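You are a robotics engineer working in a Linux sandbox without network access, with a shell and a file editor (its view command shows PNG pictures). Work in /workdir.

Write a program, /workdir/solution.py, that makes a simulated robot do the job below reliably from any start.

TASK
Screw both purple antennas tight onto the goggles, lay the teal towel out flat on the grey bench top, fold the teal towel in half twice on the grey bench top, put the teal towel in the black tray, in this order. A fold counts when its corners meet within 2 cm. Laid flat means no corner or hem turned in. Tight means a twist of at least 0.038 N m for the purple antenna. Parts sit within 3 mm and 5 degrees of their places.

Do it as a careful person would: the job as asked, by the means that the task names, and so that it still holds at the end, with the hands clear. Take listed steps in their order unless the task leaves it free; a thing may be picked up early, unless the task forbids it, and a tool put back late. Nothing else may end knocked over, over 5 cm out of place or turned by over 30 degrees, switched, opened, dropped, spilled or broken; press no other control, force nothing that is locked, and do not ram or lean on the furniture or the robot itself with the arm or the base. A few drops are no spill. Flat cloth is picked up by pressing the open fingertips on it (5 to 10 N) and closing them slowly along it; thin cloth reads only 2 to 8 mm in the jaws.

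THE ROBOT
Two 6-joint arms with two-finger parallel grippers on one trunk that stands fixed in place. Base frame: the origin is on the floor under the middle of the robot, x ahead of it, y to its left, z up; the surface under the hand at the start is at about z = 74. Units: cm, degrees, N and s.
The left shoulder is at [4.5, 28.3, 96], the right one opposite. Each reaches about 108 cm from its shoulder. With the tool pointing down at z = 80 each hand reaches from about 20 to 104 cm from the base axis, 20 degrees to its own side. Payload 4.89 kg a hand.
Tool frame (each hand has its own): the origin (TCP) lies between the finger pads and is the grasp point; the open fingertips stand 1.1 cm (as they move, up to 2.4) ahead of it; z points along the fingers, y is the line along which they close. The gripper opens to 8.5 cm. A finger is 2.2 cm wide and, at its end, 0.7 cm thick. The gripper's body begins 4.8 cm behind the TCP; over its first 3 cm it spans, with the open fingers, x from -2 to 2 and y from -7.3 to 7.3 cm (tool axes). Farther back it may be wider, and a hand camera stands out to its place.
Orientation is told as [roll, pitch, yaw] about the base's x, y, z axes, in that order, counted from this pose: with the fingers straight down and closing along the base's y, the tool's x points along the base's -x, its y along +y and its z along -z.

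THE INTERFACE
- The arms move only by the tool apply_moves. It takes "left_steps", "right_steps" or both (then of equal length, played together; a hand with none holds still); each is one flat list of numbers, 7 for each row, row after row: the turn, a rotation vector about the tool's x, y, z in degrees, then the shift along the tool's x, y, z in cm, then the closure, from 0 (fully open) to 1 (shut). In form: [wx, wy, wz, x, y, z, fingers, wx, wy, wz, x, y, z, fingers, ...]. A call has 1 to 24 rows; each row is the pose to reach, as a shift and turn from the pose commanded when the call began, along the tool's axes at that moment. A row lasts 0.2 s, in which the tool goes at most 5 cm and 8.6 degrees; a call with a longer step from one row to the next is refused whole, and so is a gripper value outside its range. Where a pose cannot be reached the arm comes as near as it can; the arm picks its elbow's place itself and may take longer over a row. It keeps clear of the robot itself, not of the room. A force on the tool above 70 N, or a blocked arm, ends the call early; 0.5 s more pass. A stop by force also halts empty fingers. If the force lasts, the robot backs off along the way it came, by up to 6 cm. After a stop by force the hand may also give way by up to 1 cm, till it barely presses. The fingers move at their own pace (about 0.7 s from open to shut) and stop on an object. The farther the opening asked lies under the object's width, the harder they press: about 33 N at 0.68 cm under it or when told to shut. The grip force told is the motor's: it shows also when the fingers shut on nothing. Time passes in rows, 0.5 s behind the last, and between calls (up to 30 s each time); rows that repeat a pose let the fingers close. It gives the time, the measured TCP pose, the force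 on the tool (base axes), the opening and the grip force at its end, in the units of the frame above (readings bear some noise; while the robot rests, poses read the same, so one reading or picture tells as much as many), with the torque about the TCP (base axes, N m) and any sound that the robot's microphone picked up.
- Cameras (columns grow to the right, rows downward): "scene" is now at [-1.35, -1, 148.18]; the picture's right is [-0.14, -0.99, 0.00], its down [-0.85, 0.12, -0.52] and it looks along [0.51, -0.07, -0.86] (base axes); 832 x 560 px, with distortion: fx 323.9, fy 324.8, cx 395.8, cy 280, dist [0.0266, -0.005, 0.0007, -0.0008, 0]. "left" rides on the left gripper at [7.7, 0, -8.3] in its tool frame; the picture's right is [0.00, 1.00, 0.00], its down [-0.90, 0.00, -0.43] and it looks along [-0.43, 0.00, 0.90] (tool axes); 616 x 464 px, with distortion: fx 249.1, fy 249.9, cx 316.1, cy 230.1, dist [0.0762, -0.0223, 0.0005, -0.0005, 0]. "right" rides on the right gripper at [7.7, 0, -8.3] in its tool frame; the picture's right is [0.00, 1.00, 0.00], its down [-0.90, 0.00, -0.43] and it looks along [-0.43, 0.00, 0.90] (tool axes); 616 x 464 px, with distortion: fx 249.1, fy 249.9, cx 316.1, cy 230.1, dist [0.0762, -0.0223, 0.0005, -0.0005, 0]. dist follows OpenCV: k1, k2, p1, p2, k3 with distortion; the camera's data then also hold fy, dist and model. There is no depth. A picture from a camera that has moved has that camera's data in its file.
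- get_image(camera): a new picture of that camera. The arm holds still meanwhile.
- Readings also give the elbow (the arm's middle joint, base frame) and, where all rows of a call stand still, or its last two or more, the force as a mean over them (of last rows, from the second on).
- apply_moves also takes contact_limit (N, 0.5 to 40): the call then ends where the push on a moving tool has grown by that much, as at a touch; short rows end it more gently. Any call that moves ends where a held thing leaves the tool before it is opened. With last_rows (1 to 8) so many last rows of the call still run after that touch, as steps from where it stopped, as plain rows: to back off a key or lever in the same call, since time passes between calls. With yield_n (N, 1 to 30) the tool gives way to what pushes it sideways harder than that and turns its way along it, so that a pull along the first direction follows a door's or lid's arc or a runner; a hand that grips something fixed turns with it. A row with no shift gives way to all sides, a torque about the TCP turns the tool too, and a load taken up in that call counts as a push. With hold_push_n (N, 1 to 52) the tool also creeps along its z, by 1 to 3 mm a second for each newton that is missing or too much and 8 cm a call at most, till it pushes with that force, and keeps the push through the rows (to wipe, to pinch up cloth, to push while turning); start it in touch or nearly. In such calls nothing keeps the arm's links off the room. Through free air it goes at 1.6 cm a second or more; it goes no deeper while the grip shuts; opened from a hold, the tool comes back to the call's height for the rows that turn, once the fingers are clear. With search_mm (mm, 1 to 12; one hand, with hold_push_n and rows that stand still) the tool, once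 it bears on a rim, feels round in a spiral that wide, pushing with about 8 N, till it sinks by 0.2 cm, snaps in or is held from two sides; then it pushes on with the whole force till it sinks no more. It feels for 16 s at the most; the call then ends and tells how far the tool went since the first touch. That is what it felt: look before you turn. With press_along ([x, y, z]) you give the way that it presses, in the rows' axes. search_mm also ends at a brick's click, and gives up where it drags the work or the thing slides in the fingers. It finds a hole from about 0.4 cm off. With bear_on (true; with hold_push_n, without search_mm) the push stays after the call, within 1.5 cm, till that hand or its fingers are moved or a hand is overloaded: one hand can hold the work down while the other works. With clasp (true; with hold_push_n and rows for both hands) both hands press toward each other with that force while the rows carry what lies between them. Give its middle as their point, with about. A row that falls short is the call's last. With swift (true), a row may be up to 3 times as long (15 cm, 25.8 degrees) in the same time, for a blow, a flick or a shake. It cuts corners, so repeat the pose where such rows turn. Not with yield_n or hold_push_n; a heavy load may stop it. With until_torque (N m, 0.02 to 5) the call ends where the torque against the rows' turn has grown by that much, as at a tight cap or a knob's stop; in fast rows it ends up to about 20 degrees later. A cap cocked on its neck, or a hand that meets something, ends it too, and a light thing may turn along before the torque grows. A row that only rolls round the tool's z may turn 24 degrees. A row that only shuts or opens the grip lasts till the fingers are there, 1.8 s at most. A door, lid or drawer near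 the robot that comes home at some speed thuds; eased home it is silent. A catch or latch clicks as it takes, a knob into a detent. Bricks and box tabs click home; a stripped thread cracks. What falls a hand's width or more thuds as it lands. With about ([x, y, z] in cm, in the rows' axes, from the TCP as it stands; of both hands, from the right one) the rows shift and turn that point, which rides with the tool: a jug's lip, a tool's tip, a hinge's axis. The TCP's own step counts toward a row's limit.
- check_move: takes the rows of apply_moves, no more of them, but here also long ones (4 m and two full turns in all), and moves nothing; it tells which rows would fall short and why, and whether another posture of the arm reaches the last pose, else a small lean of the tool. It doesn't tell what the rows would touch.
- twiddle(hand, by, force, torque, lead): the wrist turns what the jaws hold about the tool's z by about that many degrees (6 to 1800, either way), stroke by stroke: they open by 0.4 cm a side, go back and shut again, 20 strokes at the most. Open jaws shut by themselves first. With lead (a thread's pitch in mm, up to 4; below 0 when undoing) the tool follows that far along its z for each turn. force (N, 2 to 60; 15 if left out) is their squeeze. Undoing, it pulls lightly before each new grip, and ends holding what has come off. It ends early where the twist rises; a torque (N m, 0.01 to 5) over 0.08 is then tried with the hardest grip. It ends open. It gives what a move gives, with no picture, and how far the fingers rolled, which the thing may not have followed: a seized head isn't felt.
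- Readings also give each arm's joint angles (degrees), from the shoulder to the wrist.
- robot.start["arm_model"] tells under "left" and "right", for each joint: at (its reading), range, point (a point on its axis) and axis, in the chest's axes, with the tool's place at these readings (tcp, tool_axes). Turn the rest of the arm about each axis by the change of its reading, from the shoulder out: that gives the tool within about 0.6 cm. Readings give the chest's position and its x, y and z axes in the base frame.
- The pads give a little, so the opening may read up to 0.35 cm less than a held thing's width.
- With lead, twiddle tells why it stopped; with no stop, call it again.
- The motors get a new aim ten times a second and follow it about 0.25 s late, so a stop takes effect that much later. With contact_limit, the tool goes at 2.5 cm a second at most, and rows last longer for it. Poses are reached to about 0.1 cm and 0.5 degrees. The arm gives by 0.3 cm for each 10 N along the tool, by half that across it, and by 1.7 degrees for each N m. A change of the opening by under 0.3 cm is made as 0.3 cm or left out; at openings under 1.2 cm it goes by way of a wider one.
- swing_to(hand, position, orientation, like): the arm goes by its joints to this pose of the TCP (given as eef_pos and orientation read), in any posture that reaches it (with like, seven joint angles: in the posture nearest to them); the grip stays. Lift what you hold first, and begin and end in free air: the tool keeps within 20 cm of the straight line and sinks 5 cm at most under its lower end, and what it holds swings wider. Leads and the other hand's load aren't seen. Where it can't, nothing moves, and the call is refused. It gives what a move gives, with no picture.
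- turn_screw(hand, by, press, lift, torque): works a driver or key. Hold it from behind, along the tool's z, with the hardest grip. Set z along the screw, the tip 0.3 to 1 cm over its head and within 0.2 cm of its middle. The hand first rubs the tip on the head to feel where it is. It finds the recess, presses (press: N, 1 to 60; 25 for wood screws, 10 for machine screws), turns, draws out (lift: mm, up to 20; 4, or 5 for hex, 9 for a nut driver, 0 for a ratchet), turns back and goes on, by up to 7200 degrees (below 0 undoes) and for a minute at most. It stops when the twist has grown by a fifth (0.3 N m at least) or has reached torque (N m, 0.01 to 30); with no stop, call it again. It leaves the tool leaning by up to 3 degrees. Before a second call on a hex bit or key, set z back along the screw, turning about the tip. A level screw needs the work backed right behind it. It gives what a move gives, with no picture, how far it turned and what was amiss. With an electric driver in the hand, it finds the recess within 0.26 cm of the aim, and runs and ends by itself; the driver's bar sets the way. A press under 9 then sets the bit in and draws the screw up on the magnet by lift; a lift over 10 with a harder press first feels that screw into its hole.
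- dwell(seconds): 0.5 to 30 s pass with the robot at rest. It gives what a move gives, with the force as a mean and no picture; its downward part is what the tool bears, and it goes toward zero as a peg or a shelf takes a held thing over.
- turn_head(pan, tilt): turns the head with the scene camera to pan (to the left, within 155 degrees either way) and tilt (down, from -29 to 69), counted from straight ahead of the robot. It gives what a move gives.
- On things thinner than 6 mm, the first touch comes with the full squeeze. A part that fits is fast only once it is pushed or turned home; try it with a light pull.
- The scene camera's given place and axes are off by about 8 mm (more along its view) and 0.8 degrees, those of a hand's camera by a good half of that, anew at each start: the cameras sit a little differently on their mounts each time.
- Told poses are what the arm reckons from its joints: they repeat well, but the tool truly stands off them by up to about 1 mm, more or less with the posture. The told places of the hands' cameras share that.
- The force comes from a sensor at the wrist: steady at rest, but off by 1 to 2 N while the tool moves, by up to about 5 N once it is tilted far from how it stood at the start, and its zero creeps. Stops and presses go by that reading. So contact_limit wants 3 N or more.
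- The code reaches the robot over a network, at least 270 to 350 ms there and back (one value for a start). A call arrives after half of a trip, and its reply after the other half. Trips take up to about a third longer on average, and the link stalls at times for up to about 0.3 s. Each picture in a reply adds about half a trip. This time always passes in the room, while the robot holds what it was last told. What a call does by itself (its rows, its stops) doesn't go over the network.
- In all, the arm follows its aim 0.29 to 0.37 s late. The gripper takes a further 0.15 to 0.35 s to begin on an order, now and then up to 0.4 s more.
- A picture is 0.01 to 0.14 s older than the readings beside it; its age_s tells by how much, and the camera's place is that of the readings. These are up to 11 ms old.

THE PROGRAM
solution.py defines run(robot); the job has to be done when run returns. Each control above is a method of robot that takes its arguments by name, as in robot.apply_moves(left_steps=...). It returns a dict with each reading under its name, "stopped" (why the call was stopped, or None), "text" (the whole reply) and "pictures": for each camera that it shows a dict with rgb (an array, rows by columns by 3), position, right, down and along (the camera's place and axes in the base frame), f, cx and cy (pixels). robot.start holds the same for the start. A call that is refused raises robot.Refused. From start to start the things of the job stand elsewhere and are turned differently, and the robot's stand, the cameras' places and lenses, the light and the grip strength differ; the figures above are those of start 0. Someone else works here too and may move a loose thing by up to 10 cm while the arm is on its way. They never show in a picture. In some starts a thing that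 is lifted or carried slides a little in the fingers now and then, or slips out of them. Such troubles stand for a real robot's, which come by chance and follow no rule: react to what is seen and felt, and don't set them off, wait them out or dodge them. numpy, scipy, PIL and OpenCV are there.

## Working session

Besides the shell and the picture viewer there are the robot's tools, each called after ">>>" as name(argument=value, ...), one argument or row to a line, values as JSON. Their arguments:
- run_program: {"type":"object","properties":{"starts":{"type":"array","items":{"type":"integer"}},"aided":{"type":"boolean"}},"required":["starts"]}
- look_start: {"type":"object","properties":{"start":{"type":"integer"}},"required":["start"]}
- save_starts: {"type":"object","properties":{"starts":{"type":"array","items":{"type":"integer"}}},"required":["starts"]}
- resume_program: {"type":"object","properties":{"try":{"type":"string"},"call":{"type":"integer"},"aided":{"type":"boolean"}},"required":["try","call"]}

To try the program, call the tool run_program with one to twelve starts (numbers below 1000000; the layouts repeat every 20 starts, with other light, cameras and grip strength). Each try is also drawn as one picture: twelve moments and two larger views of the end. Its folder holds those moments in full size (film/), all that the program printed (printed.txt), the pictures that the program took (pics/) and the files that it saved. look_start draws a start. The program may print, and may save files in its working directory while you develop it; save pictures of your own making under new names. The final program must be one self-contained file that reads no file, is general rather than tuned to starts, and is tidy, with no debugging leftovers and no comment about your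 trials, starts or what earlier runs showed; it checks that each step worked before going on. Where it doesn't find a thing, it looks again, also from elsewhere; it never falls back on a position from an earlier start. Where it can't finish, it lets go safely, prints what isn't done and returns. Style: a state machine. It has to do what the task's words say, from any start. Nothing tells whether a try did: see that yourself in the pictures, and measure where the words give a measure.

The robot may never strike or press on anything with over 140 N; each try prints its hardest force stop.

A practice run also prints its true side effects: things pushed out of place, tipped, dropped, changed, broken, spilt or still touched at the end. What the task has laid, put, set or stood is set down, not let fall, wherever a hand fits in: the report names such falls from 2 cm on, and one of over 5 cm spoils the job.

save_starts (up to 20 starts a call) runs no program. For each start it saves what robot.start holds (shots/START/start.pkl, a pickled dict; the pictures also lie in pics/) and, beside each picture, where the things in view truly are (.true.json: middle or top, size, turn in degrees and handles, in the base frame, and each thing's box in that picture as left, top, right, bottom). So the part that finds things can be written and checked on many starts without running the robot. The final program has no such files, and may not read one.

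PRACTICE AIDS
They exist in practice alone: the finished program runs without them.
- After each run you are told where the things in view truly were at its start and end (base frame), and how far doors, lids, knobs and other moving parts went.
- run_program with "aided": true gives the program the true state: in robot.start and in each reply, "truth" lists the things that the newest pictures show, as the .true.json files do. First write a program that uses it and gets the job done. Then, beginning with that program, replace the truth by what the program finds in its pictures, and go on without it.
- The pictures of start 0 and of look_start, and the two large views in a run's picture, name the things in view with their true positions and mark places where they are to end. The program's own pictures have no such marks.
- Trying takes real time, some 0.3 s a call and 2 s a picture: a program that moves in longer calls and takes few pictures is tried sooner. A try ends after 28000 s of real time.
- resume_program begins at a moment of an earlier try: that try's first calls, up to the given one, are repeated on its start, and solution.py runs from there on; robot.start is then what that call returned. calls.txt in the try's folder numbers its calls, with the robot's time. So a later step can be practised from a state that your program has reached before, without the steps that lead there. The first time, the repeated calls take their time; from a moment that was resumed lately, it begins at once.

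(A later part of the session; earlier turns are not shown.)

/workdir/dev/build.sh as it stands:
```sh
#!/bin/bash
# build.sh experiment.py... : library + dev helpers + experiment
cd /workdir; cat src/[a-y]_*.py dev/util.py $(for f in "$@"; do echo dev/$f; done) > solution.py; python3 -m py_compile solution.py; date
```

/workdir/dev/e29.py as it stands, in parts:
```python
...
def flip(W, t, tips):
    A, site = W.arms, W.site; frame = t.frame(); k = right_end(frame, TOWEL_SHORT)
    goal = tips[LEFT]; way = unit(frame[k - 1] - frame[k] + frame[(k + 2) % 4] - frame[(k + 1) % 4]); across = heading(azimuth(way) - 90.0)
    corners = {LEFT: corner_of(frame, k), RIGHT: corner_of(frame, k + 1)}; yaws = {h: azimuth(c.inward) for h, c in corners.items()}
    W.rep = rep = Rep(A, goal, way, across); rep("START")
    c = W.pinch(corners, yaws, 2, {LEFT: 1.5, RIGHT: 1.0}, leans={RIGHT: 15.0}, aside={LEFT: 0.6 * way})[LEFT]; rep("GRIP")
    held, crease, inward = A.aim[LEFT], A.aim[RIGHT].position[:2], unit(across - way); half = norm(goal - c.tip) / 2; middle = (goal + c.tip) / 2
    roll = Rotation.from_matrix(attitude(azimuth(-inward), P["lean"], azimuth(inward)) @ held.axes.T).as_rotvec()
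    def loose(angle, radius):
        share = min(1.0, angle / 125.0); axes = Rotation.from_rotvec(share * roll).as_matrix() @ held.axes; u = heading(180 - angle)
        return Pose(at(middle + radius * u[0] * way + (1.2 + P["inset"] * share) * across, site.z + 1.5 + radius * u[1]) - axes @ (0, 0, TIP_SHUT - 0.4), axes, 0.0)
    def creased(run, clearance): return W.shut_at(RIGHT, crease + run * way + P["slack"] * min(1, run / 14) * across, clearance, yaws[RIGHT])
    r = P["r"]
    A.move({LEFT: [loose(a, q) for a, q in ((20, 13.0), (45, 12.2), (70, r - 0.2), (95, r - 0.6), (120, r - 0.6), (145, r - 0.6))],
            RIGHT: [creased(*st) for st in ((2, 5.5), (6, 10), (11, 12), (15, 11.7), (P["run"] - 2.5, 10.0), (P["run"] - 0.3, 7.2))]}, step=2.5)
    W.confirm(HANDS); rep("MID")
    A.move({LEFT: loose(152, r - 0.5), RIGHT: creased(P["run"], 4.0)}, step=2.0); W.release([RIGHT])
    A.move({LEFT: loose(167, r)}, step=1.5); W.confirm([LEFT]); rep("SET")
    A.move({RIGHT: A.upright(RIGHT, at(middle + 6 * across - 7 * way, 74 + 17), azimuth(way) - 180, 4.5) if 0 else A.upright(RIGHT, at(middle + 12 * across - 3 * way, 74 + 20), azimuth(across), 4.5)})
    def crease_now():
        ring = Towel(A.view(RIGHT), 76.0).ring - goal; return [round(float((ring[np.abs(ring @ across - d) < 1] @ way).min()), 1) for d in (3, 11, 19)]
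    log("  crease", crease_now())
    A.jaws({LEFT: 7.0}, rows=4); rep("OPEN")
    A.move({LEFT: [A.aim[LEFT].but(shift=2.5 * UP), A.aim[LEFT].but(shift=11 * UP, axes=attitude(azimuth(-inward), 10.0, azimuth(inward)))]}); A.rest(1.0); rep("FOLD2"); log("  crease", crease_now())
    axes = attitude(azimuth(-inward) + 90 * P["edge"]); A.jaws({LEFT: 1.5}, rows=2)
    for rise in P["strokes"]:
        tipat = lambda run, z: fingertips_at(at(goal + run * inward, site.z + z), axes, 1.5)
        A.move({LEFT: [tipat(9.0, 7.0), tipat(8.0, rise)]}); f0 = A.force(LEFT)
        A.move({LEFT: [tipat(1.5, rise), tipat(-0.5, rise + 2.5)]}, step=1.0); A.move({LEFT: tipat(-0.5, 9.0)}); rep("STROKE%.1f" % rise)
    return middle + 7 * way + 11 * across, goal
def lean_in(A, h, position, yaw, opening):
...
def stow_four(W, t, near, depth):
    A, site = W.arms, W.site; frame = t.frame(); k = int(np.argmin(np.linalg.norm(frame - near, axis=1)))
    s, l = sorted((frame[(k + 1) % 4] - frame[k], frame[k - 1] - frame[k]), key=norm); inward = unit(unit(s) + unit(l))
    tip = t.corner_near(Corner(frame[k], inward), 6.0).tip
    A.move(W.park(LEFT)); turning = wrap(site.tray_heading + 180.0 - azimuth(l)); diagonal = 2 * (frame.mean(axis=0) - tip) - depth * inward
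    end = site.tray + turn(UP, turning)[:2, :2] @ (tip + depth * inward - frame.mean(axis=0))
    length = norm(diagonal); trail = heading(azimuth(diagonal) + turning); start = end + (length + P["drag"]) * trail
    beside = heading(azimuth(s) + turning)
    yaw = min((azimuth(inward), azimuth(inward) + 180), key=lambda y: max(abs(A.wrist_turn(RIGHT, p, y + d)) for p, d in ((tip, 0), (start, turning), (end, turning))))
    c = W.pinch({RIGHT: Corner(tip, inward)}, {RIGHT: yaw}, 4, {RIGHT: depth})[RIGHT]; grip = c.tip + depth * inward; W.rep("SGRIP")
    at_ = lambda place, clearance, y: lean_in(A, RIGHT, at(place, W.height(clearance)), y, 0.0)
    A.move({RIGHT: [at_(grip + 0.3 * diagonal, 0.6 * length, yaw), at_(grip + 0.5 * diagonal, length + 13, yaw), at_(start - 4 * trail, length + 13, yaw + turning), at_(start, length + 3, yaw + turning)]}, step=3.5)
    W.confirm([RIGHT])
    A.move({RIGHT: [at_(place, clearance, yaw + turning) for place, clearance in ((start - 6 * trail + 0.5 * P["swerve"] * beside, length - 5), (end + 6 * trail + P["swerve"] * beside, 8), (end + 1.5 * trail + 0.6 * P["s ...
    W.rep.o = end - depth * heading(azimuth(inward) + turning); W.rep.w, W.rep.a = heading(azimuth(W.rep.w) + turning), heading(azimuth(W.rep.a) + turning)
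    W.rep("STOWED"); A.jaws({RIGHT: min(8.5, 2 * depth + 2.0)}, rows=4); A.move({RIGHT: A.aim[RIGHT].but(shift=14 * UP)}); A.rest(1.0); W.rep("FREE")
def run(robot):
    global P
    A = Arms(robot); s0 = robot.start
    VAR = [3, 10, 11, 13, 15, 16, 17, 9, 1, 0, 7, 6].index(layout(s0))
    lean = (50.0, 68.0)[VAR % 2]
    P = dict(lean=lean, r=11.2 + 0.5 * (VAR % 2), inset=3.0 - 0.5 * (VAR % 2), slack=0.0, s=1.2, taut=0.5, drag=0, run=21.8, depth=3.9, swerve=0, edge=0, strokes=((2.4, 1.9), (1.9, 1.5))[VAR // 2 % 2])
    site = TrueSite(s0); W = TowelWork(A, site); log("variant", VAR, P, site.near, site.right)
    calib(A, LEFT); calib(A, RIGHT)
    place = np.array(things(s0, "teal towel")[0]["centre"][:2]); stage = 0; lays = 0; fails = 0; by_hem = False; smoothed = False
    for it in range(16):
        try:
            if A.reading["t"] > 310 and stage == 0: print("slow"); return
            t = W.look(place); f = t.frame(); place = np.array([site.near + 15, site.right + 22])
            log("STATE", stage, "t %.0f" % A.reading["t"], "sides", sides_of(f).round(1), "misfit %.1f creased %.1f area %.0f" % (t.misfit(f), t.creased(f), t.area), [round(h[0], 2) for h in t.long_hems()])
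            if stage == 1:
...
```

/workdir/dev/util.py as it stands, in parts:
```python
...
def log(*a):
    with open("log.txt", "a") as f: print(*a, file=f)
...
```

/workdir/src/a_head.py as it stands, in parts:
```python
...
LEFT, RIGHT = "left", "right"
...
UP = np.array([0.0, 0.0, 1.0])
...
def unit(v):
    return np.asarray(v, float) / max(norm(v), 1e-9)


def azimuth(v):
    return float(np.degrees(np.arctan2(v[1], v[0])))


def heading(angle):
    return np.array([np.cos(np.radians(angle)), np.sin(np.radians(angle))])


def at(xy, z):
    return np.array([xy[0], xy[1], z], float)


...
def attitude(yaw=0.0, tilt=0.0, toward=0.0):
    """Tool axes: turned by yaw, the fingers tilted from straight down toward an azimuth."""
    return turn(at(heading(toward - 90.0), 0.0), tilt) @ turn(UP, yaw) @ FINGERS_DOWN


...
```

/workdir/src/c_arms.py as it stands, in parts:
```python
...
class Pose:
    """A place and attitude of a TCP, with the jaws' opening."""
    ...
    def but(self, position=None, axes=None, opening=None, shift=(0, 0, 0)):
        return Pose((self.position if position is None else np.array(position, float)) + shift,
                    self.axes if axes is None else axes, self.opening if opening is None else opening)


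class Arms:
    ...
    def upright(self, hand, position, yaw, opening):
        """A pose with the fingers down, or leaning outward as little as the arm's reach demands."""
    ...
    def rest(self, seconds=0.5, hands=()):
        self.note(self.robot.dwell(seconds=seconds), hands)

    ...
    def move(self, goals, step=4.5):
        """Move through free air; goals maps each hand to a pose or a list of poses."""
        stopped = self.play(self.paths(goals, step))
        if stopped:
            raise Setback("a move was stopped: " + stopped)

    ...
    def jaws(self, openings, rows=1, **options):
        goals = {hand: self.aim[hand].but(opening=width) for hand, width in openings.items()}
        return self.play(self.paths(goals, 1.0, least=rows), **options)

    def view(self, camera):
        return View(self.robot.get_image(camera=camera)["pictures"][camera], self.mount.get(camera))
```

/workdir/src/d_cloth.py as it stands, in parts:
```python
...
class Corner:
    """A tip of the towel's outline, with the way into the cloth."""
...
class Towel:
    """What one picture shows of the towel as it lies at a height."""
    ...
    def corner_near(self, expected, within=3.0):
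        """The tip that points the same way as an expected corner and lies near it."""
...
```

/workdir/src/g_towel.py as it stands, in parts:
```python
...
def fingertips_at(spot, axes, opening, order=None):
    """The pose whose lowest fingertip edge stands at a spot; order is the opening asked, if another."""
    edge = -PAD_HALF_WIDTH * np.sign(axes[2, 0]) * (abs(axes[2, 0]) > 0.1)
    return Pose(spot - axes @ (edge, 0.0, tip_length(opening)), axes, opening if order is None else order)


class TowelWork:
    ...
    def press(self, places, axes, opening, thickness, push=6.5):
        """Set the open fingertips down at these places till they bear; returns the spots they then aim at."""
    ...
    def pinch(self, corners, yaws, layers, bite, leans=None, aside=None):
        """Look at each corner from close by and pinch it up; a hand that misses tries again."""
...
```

View /workdir/v/a.png

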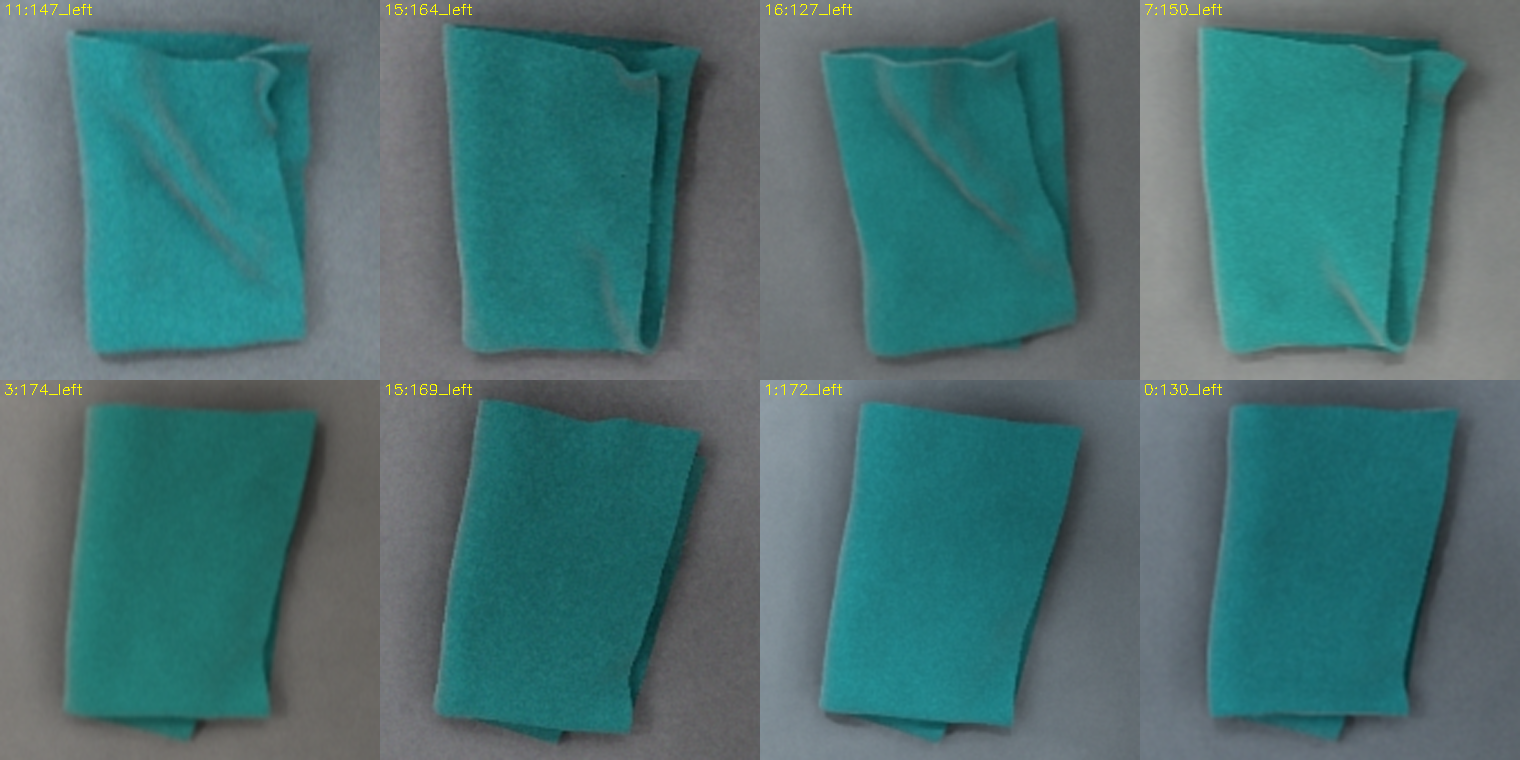

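```bash
cd /workdir; python3 - <<'EOF'
e=open('dev/e29.py').read()
i=e.index('    axes = attitude(azimuth(-inward) + 90'); j=e.index('    return middle + 7 * way')
e=e[:i]+'''    A.move({LEFT: Pose(at(goal + 5 * inward, site.z + 14), attitude(azimuth(-inward)), 8.5)}); A.view(LEFT)
'''+e[j:]
e=e.replace('''    c = W.pinch(corners, yaws, 2, {LEFT: 1.5''','''    def scene_tip():
        try: return Towel(A.view("scene"), 74.5).corner_near(Corner(goal, unit(across - way)), 5.0).tip
        except Setback: return np.array([np.nan, np.nan])
    before = scene_tip()
    c = W.pinch(corners, yaws, 2, {LEFT: 1.5''')
e=e.replace('''[LEFT]; rep("GRIP")
''','''[LEFT]; rep("GRIP")
    moved = scene_tip() - before; log("  moved %.1f %.1f" % (moved @ way, moved @ across))
''')
e=e.replace('''A.rest(1.0); W.rep("FREE")
''','''A.rest(1.0); W.rep("FREE")
    out = -heading(azimuth(inward) + turning); nook = site.tray + np.sign(out) * (14.0, 10.5)
    A.move({RIGHT: A.upright(RIGHT, at(W.rep.o - 2 * out, site.z + 15), yaw + turning, 8.5)}); tip = Towel(A.view(RIGHT), 76.0).corner_near(Corner(W.rep.o, -out), 6.0).tip
    W.rep.o = nook; W.rep("NOOK"); log("  tip", (tip - nook).round(1))
    axes = {RIGHT: attitude(yaw + turning)}; A.jaws({RIGHT: 4.0})
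    spot = W.press({RIGHT: tip - 10.0 * out}, axes, 4.0, 2.6, P["press"])[RIGHT]
    for extra in (0.5, 2.0, 3.5):
        A.move({RIGHT: fingertips_at(spot + at(nook - tip + extra * out, 0), axes[RIGHT], 4.0)}, step=0.8); W.rep("PUSH%.1f" % extra)
    A.move({RIGHT: A.aim[RIGHT].but(shift=12 * UP)}); A.rest(2.0); W.rep("JIG"); A.view(RIGHT)
''')
i=e.index('    lean = (50.0'); j=e.index('    site = TrueSite')
e=e[:i]+'''    r, run_, inset = ((10.7, 20.8, 3.8), (10.9, 20.8, 4.3), (10.4, 20.2, 3.8))[VAR % 3]
    P = dict(lean=50.0, r=r, inset=inset, slack=0.0, s=1.1, taut=0.5, drag=0, run=run_, depth=(3.3, 3.9)[VAR // 3 % 2], swerve=0, press=3.0)
'''+e[j:]
e=e.replace('> 310','> 290')
open('dev/e30.py','w').write(e)
EOF
dev/build.sh e30.py
```

```text
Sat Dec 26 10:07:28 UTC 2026
```

>>> run_program(
  starts=[3,10,11,13,15,16,17,9,1,0,7,6],
  aided=true,
)

```text
start 3: the program ran to its end; ended at 385 s after 182 calls; force stops 0; side effects: none; picture: runs/041_start3/film.png
truly, at the start (base frame, cm): video goggles middle [45.1, -24.2, 76.6], turned 64.0 degrees; purple antenna middle [64.5, -30.9, 74.8], turned -63.0 degrees; purple antenna middle [68.3, -25.8, 74.8], turned 150.0 degrees; teal towel middle [61.2, -1.1, 76.6], its own corners [[60.4, 1.2, 74.3], [52.7, -9.6, 74.7], [68.4, -9.6, 74.8], [55.0, 10.9, 76.0]], 23% lying open; grey bench top top [64.9, 16.0, 74.0], turned -90.0 degrees; black tray top [48.9, -51.8, 74.4], turned -90.0 degrees; antenna holder middle [58.9, -29.0, 74.9], turned -90.0 degrees; black tray middle [48.9, -51.8, 75.7], turned -90.0 degrees
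truly, at the end (base frame, cm): video goggles middle [45.1, -24.2, 76.6], turned 64.0 degrees; purple antenna middle [64.5, -30.9, 74.8], turned -63.0 degrees; purple antenna middle [68.3, -25.8, 74.8], turned 150.0 degrees; teal towel middle [55.2, -56.0, 76.2], its own corners [[63.3, -61.5, 74.7], [65.1, -62.4, 78.7], [63.3, -62.6, 74.7], [62.9, -61.8, 75.0]], 22% lying open; grey bench top top [64.9, 16.0, 74.0], turned -90.0 degrees; black tray top [49.4, -52.1, 74.4], turned -90.0 degrees; black tray middle [49.4, -52.1, 75.7], turned -90.0 degrees; antenna holder middle [58.9, -29.0, 74.9], turned -90.0 degrees; folded orange t-shirt middle [49.3, 78.2, 77.1], turned -89.0 degrees; folded orange t-shirt middle [50.2, 78.7, 75.0], turned -91.0 degrees
done 0

start 10: the program ran to its end; ended at 281 s after 134 calls; force stops 1, the hardest at 70 N; side effects: none; picture: runs/041_start10/film.png
truly, at the start (base frame, cm): video goggles middle [47.6, -18.3, 76.6], turned -73.0 degrees; purple antenna middle [70.5, -28.8, 74.8], turned 92.0 degrees; purple antenna middle [62.9, -32.0, 74.8], turned -2.0 degrees; teal towel middle [59.3, 8.0, 76.6], its own corners [[56.9, 11.1, 74.3], [52.6, -2.2, 74.7], [64.9, 13.5, 74.4], [52.4, 19.3, 74.3]], 25% lying open; grey bench top top [69.9, 21.0, 74.0], turned -90.0 degrees; black tray top [53.9, -46.8, 74.4], turned -90.0 degrees; antenna holder middle [63.9, -24.0, 74.9], turned -90.0 degrees; black tray middle [53.9, -46.8, 75.7], turned -90.0 degrees
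truly, at the end (base frame, cm): video goggles middle [47.6, -18.3, 76.6], turned -73.0 degrees; purple antenna middle [70.5, -28.8, 74.8], turned 92.0 degrees; purple antenna middle [62.9, -32.0, 74.8], turned -2.0 degrees; teal towel middle [59.0, -50.5, 75.9], its own corners [[68.8, -57.9, 78.3], [68.1, -57.5, 75.9], [68.1, -57.5, 74.7], [69.0, -57.4, 78.6]], 23% lying open; grey bench top top [69.9, 21.0, 74.0], turned -90.0 degrees; black tray top [54.2, -47.1, 74.4], turned -90.0 degrees; black tray middle [54.2, -47.1, 75.7], turned -90.0 degrees; antenna holder middle [63.9, -24.0, 74.9], turned -90.0 degrees; folded orange t-shirt middle [54.4, 83.2, 77.1], turned -89.0 degrees
done 1

start 11: the program ran to its end; ended at 352 s after 172 calls; force stops 0; side effects: none; picture: runs/041_start11/film.png
truly, at the start (base frame, cm): video goggles middle [46.4, -28.5, 76.6], turned -39.0 degrees; purple antenna middle [67.4, -41.8, 74.8], turned 39.0 degrees; purple antenna middle [60.3, -33.3, 74.8], turned 178.0 degrees; teal towel middle [56.3, -2.4, 76.4], its own corners [[55.4, 1.5, 74.3], [49.9, -11.6, 74.5], [63.7, -10.6, 77.6], [49.2, 11.2, 74.3]], 25% lying open; grey bench top top [69.9, 11.0, 74.0], turned -90.0 degrees; black tray top [53.9, -56.8, 74.4], turned -90.0 degrees; antenna holder middle [63.9, -34.0, 74.9], turned -90.0 degrees; black tray middle [53.9, -56.8, 75.7], turned -90.0 degrees
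truly, at the end (base frame, cm): video goggles middle [46.4, -28.5, 76.6], turned -39.0 degrees; purple antenna middle [67.4, -41.8, 74.8], turned 39.0 degrees; purple antenna middle [60.3, -33.3, 74.8], turned 178.0 degrees; teal towel middle [59.6, -61.2, 76.3], its own corners [[68.2, -67.6, 74.7], [68.3, -68.3, 78.0], [66.5, -67.6, 76.9], [68.2, -67.6, 75.2]], 21% lying open; grey bench top top [69.9, 11.0, 74.0], turned -90.0 degrees; black tray top [54.3, -57.2, 74.4], turned -90.0 degrees; black tray middle [54.3, -57.2, 75.7], turned -90.0 degrees; antenna holder middle [63.9, -34.0, 74.9], turned -90.0 degrees; folded orange t-shirt middle [54.4, 73.2, 77.1], turned -89.0 degrees; folded orange t-shirt middle [55.2, 73.7, 75.0], turned -91.0 degrees
done 2

start 13: the program ran to its end; ended at 280 s after 133 calls; force stops 1, the hardest at 70 N; side effects: none; picture: runs/041_start13/film.png
truly, at the start (base frame, cm): video goggles middle [43.9, -18.8, 76.6], turned 122.0 degrees; purple antenna middle [66.5, -29.8, 74.8], turned 18.0 degrees; purple antenna middle [67.0, -21.3, 74.8], turned 93.0 degrees; teal towel middle [55.8, 8.0, 76.5], its own corners [[54.5, 11.2, 74.3], [48.4, -1.1, 74.6], [63.2, -0.5, 75.5], [49.0, 21.0, 74.3]], 25% lying open; grey bench top top [64.9, 21.0, 74.0], turned -90.0 degrees; black tray top [48.9, -46.8, 74.4], turned -90.0 degrees; antenna holder middle [58.9, -24.0, 74.9], turned -90.0 degrees; black tray middle [48.9, -46.8, 75.7], turned -90.0 degrees
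truly, at the end (base frame, cm): video goggles middle [43.9, -18.8, 76.6], turned 122.0 degrees; purple antenna middle [66.5, -29.8, 74.8], turned 18.0 degrees; purple antenna middle [67.0, -21.3, 74.8], turned 93.0 degrees; teal towel middle [54.1, -51.3, 76.3], its own corners [[63.0, -57.6, 74.7], [63.2, -57.1, 74.7], [55.6, -57.6, 74.6], [63.2, -57.3, 77.2]], 21% lying open; grey bench top top [64.9, 21.0, 74.0], turned -90.0 degrees; black tray top [49.3, -47.2, 74.4], turned -90.0 degrees; black tray middle [49.3, -47.2, 75.7], turned -90.0 degrees; antenna holder middle [58.9, -24.0, 74.9], turned -90.0 degrees; folded orange t-shirt middle [49.4, 83.2, 77.1], turned -89.0 degrees
done 3

start 15: the program ran to its end; ended at 309 s after 150 calls; force stops 0; side effects: none; picture: runs/041_start15/film.png
truly, at the start (base frame, cm): video goggles middle [31.9, -14.1, 76.6], turned 59.0 degrees; purple antenna middle [37.7, -31.7, 74.8], turned -1.0 degrees; purple antenna middle [30.6, -32.5, 74.8], turned 91.0 degrees; teal towel middle [50.1, 7.8, 76.4], its own corners [[48.9, 10.1, 74.3], [41.2, -0.4, 74.9], [56.9, -1.1, 77.0], [43.2, 17.7, 74.3]], 25% lying open; grey bench top top [54.9, 21.0, 74.0], turned -90.0 degrees; black tray top [38.9, -46.8, 74.4], turned -90.0 degrees; antenna holder middle [48.9, -24.0, 74.9], turned -90.0 degrees; black tray middle [38.9, -46.8, 75.7], turned -90.0 degrees
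truly, at the end (base frame, cm): video goggles middle [31.9, -14.1, 76.6], turned 59.0 degrees; purple antenna middle [37.7, -31.7, 74.8], turned -1.0 degrees; purple antenna middle [30.5, -32.9, 74.8], turned 93.0 degrees; teal towel middle [42.8, -50.3, 76.2], its own corners [[52.4, -57.7, 74.7], [51.3, -57.7, 74.7], [53.3, -57.7, 74.8], [45.7, -39.4, 74.7]], 26% lying open; grey bench top top [54.9, 21.0, 74.0], turned -90.0 degrees; black tray top [39.3, -47.3, 74.4], turned -90.0 degrees; black tray middle [39.3, -47.3, 75.7], turned -90.0 degrees; antenna holder middle [48.9, -24.0, 74.9], turned -90.0 degrees; folded orange t-shirt middle [39.3, 83.2, 77.1], turned -89.0 degrees; folded orange t-shirt middle [40.2, 83.7, 75.0], turned -91.0 degrees
done 4

start 16: the program ran to its end; ended at 321 s after 160 calls; force stops 3, the hardest at 70 N; side effects: none; picture: runs/041_start16/film.png
truly, at the start (base frame, cm): video goggles middle [39.0, -25.7, 76.6], turned 105.0 degrees; purple antenna middle [56.0, -24.4, 74.8], turned -120.0 degrees; purple antenna middle [48.7, -41.6, 74.8], turned 94.0 degrees; teal towel middle [45.8, -9.3, 76.7], its own corners [[45.2, -7.4, 74.3], [36.9, -17.2, 74.8], [54.7, -9.9, 76.0], [40.6, 4.2, 74.3]], 23% lying open; grey bench top top [59.9, 11.0, 74.0], turned -90.0 degrees; black tray top [43.9, -56.8, 74.4], turned -90.0 degrees; black tray middle [43.9, -56.8, 75.7], turned -90.0 degrees; antenna holder middle [53.9, -34.0, 74.9], turned -90.0 degrees
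truly, at the end (base frame, cm): video goggles middle [39.0, -25.7, 76.6], turned 105.0 degrees; purple antenna middle [56.0, -24.4, 74.8], turned -120.0 degrees; purple antenna middle [48.7, -41.6, 74.8], turned 94.0 degrees; teal towel middle [53.1, 14.5, 74.3], its own corners [[38.1, 36.1, 74.3], [67.2, 36.5, 74.3], [66.9, -7.4, 74.3], [37.8, -6.7, 74.3]], 99% lying open; grey bench top top [59.9, 11.0, 74.0], turned -90.0 degrees; black tray top [43.9, -56.8, 74.4], turned -90.0 degrees; antenna holder middle [53.9, -34.0, 74.9], turned -90.0 degrees; folded orange t-shirt middle [44.3, 73.2, 77.1], turned -89.0 degrees; folded orange t-shirt middle [45.2, 73.7, 75.0], turned -91.0 degrees
slow

start 17: the program ran to its end; ended at 270 s after 133 calls; force stops 1, the hardest at 70 N; side effects: none; picture: runs/041_start17/film.png
truly, at the start (base frame, cm): video goggles middle [35.4, -25.6, 76.6], turned 1.0 degrees; purple antenna middle [46.6, -14.6, 74.8], turned 60.0 degrees; purple antenna middle [57.6, -21.0, 74.8], turned 7.0 degrees; teal towel middle [53.0, -1.1, 76.6], its own corners [[52.4, 1.2, 74.3], [44.0, -9.0, 74.7], [60.8, -0.2, 75.3], [49.3, 14.2, 74.3]], 25% lying open; grey bench top top [59.9, 21.0, 74.0], turned -90.0 degrees; black tray top [43.9, -46.8, 74.4], turned -90.0 degrees; antenna holder middle [53.9, -24.0, 74.9], turned -90.0 degrees; black tray middle [43.9, -46.8, 75.7], turned -90.0 degrees
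truly, at the end (base frame, cm): video goggles middle [35.4, -25.6, 76.6], turned 1.0 degrees; purple antenna middle [46.6, -14.6, 74.8], turned 60.0 degrees; purple antenna middle [57.6, -21.0, 74.8], turned 7.0 degrees; teal towel middle [49.1, -48.3, 76.2], its own corners [[57.9, -57.2, 74.9], [57.1, -56.9, 75.1], [51.2, -44.6, 74.7], [57.9, -56.7, 76.8]], 27% lying open; grey bench top top [59.9, 21.0, 74.0], turned -90.0 degrees; black tray top [43.9, -46.8, 74.4], turned -90.0 degrees; black tray middle [43.9, -46.8, 75.7], turned -90.0 degrees; antenna holder middle [53.9, -24.0, 74.9], turned -90.0 degrees; folded orange t-shirt middle [44.3, 83.2, 77.1], turned -89.0 degrees; folded orange t-shirt middle [45.2, 83.7, 75.0], turned -91.0 degrees
done 6

start 9: the program ran to its end; ended at 266 s after 131 calls; force stops 0; side effects: none; picture: runs/041_start9/film.png
truly, at the start (base frame, cm): video goggles middle [41.3, -12.8, 76.6], turned 125.0 degrees; purple antenna middle [65.5, -11.7, 74.8], turned -101.0 degrees; purple antenna middle [65.2, -23.1, 74.8], turned -47.0 degrees; teal towel middle [59.8, 7.8, 76.5], its own corners [[59.6, 10.8, 74.3], [50.8, 0.2, 74.6], [67.2, 10.9, 75.0], [56.1, 22.1, 74.3]], 24% lying open; grey bench top top [64.9, 26.0, 74.0], turned -90.0 degrees; black tray top [48.9, -41.8, 74.4], turned -90.0 degrees; antenna holder middle [58.9, -19.0, 74.9], turned -90.0 degrees; black tray middle [48.9, -41.8, 75.7], turned -90.0 degrees
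truly, at the end (base frame, cm): video goggles middle [41.3, -12.8, 76.6], turned 125.0 degrees; purple antenna middle [65.5, -11.7, 74.8], turned -101.0 degrees; purple antenna middle [65.2, -23.1, 74.8], turned -47.0 degrees; teal towel middle [54.3, -46.3, 76.3], its own corners [[63.4, -52.9, 75.0], [63.4, -52.2, 75.1], [60.9, -52.9, 74.7], [63.7, -53.2, 77.8]], 22% lying open; grey bench top top [64.9, 26.0, 74.0], turned -90.0 degrees; black tray top [49.6, -42.4, 74.4], turned -90.0 degrees; black tray middle [49.6, -42.4, 75.7], turned -90.0 degrees; antenna holder middle [58.9, -19.0, 74.9], turned -90.0 degrees
done 7

start 1: the program ran to its end; ended at 356 s after 166 calls; force stops 0; side effects: none; picture: runs/041_start1/film.png
truly, at the start (base frame, cm): video goggles middle [41.7, -35.2, 76.6], turned 88.0 degrees; purple antenna middle [50.4, -43.4, 74.8], turned 168.0 degrees; purple antenna middle [33.3, -27.5, 74.8], turned -95.0 degrees; teal towel middle [51.1, -10.5, 76.5], its own corners [[49.5, -8.0, 74.3], [43.7, -19.6, 74.9], [57.8, -6.9, 74.3], [43.0, 0.7, 74.3]], 24% lying open; grey bench top top [59.9, 11.0, 74.0], turned -90.0 degrees; black tray top [43.9, -56.8, 74.4], turned -90.0 degrees; antenna holder middle [53.9, -34.0, 74.9], turned -90.0 degrees; black tray middle [43.9, -56.8, 75.7], turned -90.0 degrees
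truly, at the end (base frame, cm): video goggles middle [41.7, -35.2, 76.6], turned 88.0 degrees; purple antenna middle [50.4, -43.4, 74.8], turned 168.0 degrees; purple antenna middle [33.3, -27.5, 74.8], turned -95.0 degrees; teal towel middle [47.9, -59.9, 76.1], its own corners [[58.1, -67.1, 76.0], [50.5, -47.5, 74.7], [58.1, -67.4, 74.7], [58.0, -67.5, 75.4]], 27% lying open; grey bench top top [59.9, 11.0, 74.0], turned -90.0 degrees; black tray top [44.2, -57.1, 74.4], turned -90.0 degrees; black tray middle [44.2, -57.1, 75.7], turned -90.0 degrees; folded orange t-shirt middle [44.3, 73.2, 77.1], turned -89.0 degrees; antenna holder middle [53.9, -34.0, 74.9], turned -90.0 degrees; folded orange t-shirt middle [45.2, 73.7, 75.0], turned -91.0 degrees
done 8

start 0: the program ran to its end; ended at 262 s after 128 calls; force stops 0; side effects: none; picture: runs/041_start0/film.png
truly, at the start (base frame, cm): video goggles middle [31.5, -10.3, 76.6], turned 123.0 degrees; purple antenna middle [56.8, -22.8, 74.8], turned 45.0 degrees; purple antenna middle [51.7, -28.4, 74.8], turned 152.0 degrees; teal towel middle [47.5, 4.2, 76.1], its own corners [[45.8, 6.1, 74.3], [38.9, -5.5, 74.7], [64.9, 5.4, 74.3], [40.1, 15.3, 75.2]], 32% lying open; grey bench top top [54.9, 26.0, 74.0], turned -90.0 degrees; black tray top [38.9, -41.8, 74.4], turned -90.0 degrees; antenna holder middle [48.9, -19.0, 74.9], turned -90.0 degrees; black tray middle [38.9, -41.8, 75.7], turned -90.0 degrees
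truly, at the end (base frame, cm): video goggles middle [31.5, -10.3, 76.6], turned 123.0 degrees; purple antenna middle [56.8, -22.8, 74.8], turned 45.0 degrees; purple antenna middle [51.7, -28.5, 74.8], turned 152.0 degrees; teal towel middle [39.4, -40.5, 76.2], its own corners [[50.5, -52.2, 74.9], [46.4, -43.1, 76.8], [50.8, -48.7, 75.7], [45.5, -28.7, 77.5]], 31% lying open; grey bench top top [54.9, 26.0, 74.0], turned -90.0 degrees; black tray top [38.9, -41.8, 74.4], turned -90.0 degrees; black tray middle [38.9, -41.8, 75.7], turned -90.0 degrees; antenna holder middle [48.9, -19.0, 74.9], turned -90.0 degrees
done 9

start 7: the program ran to its end; ended at 305 s after 149 calls; force stops 1, the hardest at 70 N; side effects: none; picture: runs/041_start7/film.png
truly, at the start (base frame, cm): video goggles middle [40.3, -16.4, 76.6], turned -66.0 degrees; purple antenna middle [61.2, -15.4, 74.8], turned -148.0 degrees; purple antenna middle [63.6, -30.1, 74.8], turned 36.0 degrees; teal towel middle [56.4, -2.0, 76.4], its own corners [[54.9, 0.9, 74.3], [48.9, -10.9, 75.0], [63.9, -0.2, 74.3], [48.6, 9.6, 74.3]], 24% lying open; grey bench top top [64.9, 21.0, 74.0], turned -90.0 degrees; black tray top [48.9, -46.8, 74.4], turned -90.0 degrees; antenna holder middle [58.9, -24.0, 74.9], turned -90.0 degrees; black tray middle [48.9, -46.8, 75.7], turned -90.0 degrees
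truly, at the end (base frame, cm): video goggles middle [40.3, -16.4, 76.6], turned -66.0 degrees; purple antenna middle [61.2, -15.4, 74.8], turned -148.0 degrees; purple antenna middle [63.6, -30.1, 74.8], turned 36.0 degrees; teal towel middle [53.9, -50.4, 76.0], its own corners [[63.0, -57.4, 77.3], [62.4, -56.5, 76.0], [62.8, -56.8, 74.7], [63.3, -57.6, 77.9]], 23% lying open; grey bench top top [64.9, 21.0, 74.0], turned -90.0 degrees; black tray top [49.1, -47.0, 74.4], turned -90.0 degrees; black tray middle [49.1, -47.0, 75.7], turned -90.0 degrees; antenna holder middle [58.9, -24.0, 74.9], turned -90.0 degrees; folded orange t-shirt middle [49.4, 83.2, 77.1], turned -89.0 degrees
done 10

start 6: the program ran to its end; ended at 293 s after 149 calls; force stops 1, the hardest at 70 N; side effects: none; picture: runs/041_start6/film.png
truly, at the start (base frame, cm): video goggles middle [35.1, -13.2, 76.6], turned -1.0 degrees; purple antenna middle [56.4, -17.9, 74.8], turned -121.0 degrees; purple antenna middle [54.5, -13.9, 74.8], turned -132.0 degrees; teal towel middle [47.1, 2.4, 76.3], its own corners [[46.2, 4.3, 74.3], [39.3, -5.7, 74.6], [57.4, -4.8, 77.1], [40.4, 15.1, 74.3]], 24% lying open; grey bench top top [54.9, 26.0, 74.0], turned -90.0 degrees; black tray top [38.9, -41.8, 74.4], turned -90.0 degrees; antenna holder middle [48.9, -19.0, 74.9], turned -90.0 degrees; black tray middle [38.9, -41.8, 75.7], turned -90.0 degrees
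truly, at the end (base frame, cm): video goggles middle [35.1, -13.2, 76.6], turned -1.0 degrees; purple antenna middle [56.4, -17.9, 74.8], turned -121.0 degrees; purple antenna middle [54.5, -13.9, 74.8], turned -132.0 degrees; teal towel middle [43.5, -43.8, 76.2], its own corners [[51.6, -52.3, 75.5], [52.9, -50.2, 74.7], [52.9, -52.1, 75.1], [46.6, -38.3, 74.7]], 27% lying open; grey bench top top [54.9, 26.0, 74.0], turned -90.0 degrees; black tray top [38.9, -41.9, 74.4], turned -90.0 degrees; black tray middle [38.9, -41.9, 75.7], turned -90.0 degrees; antenna holder middle [48.9, -19.0, 74.9], turned -90.0 degrees
done 11
```

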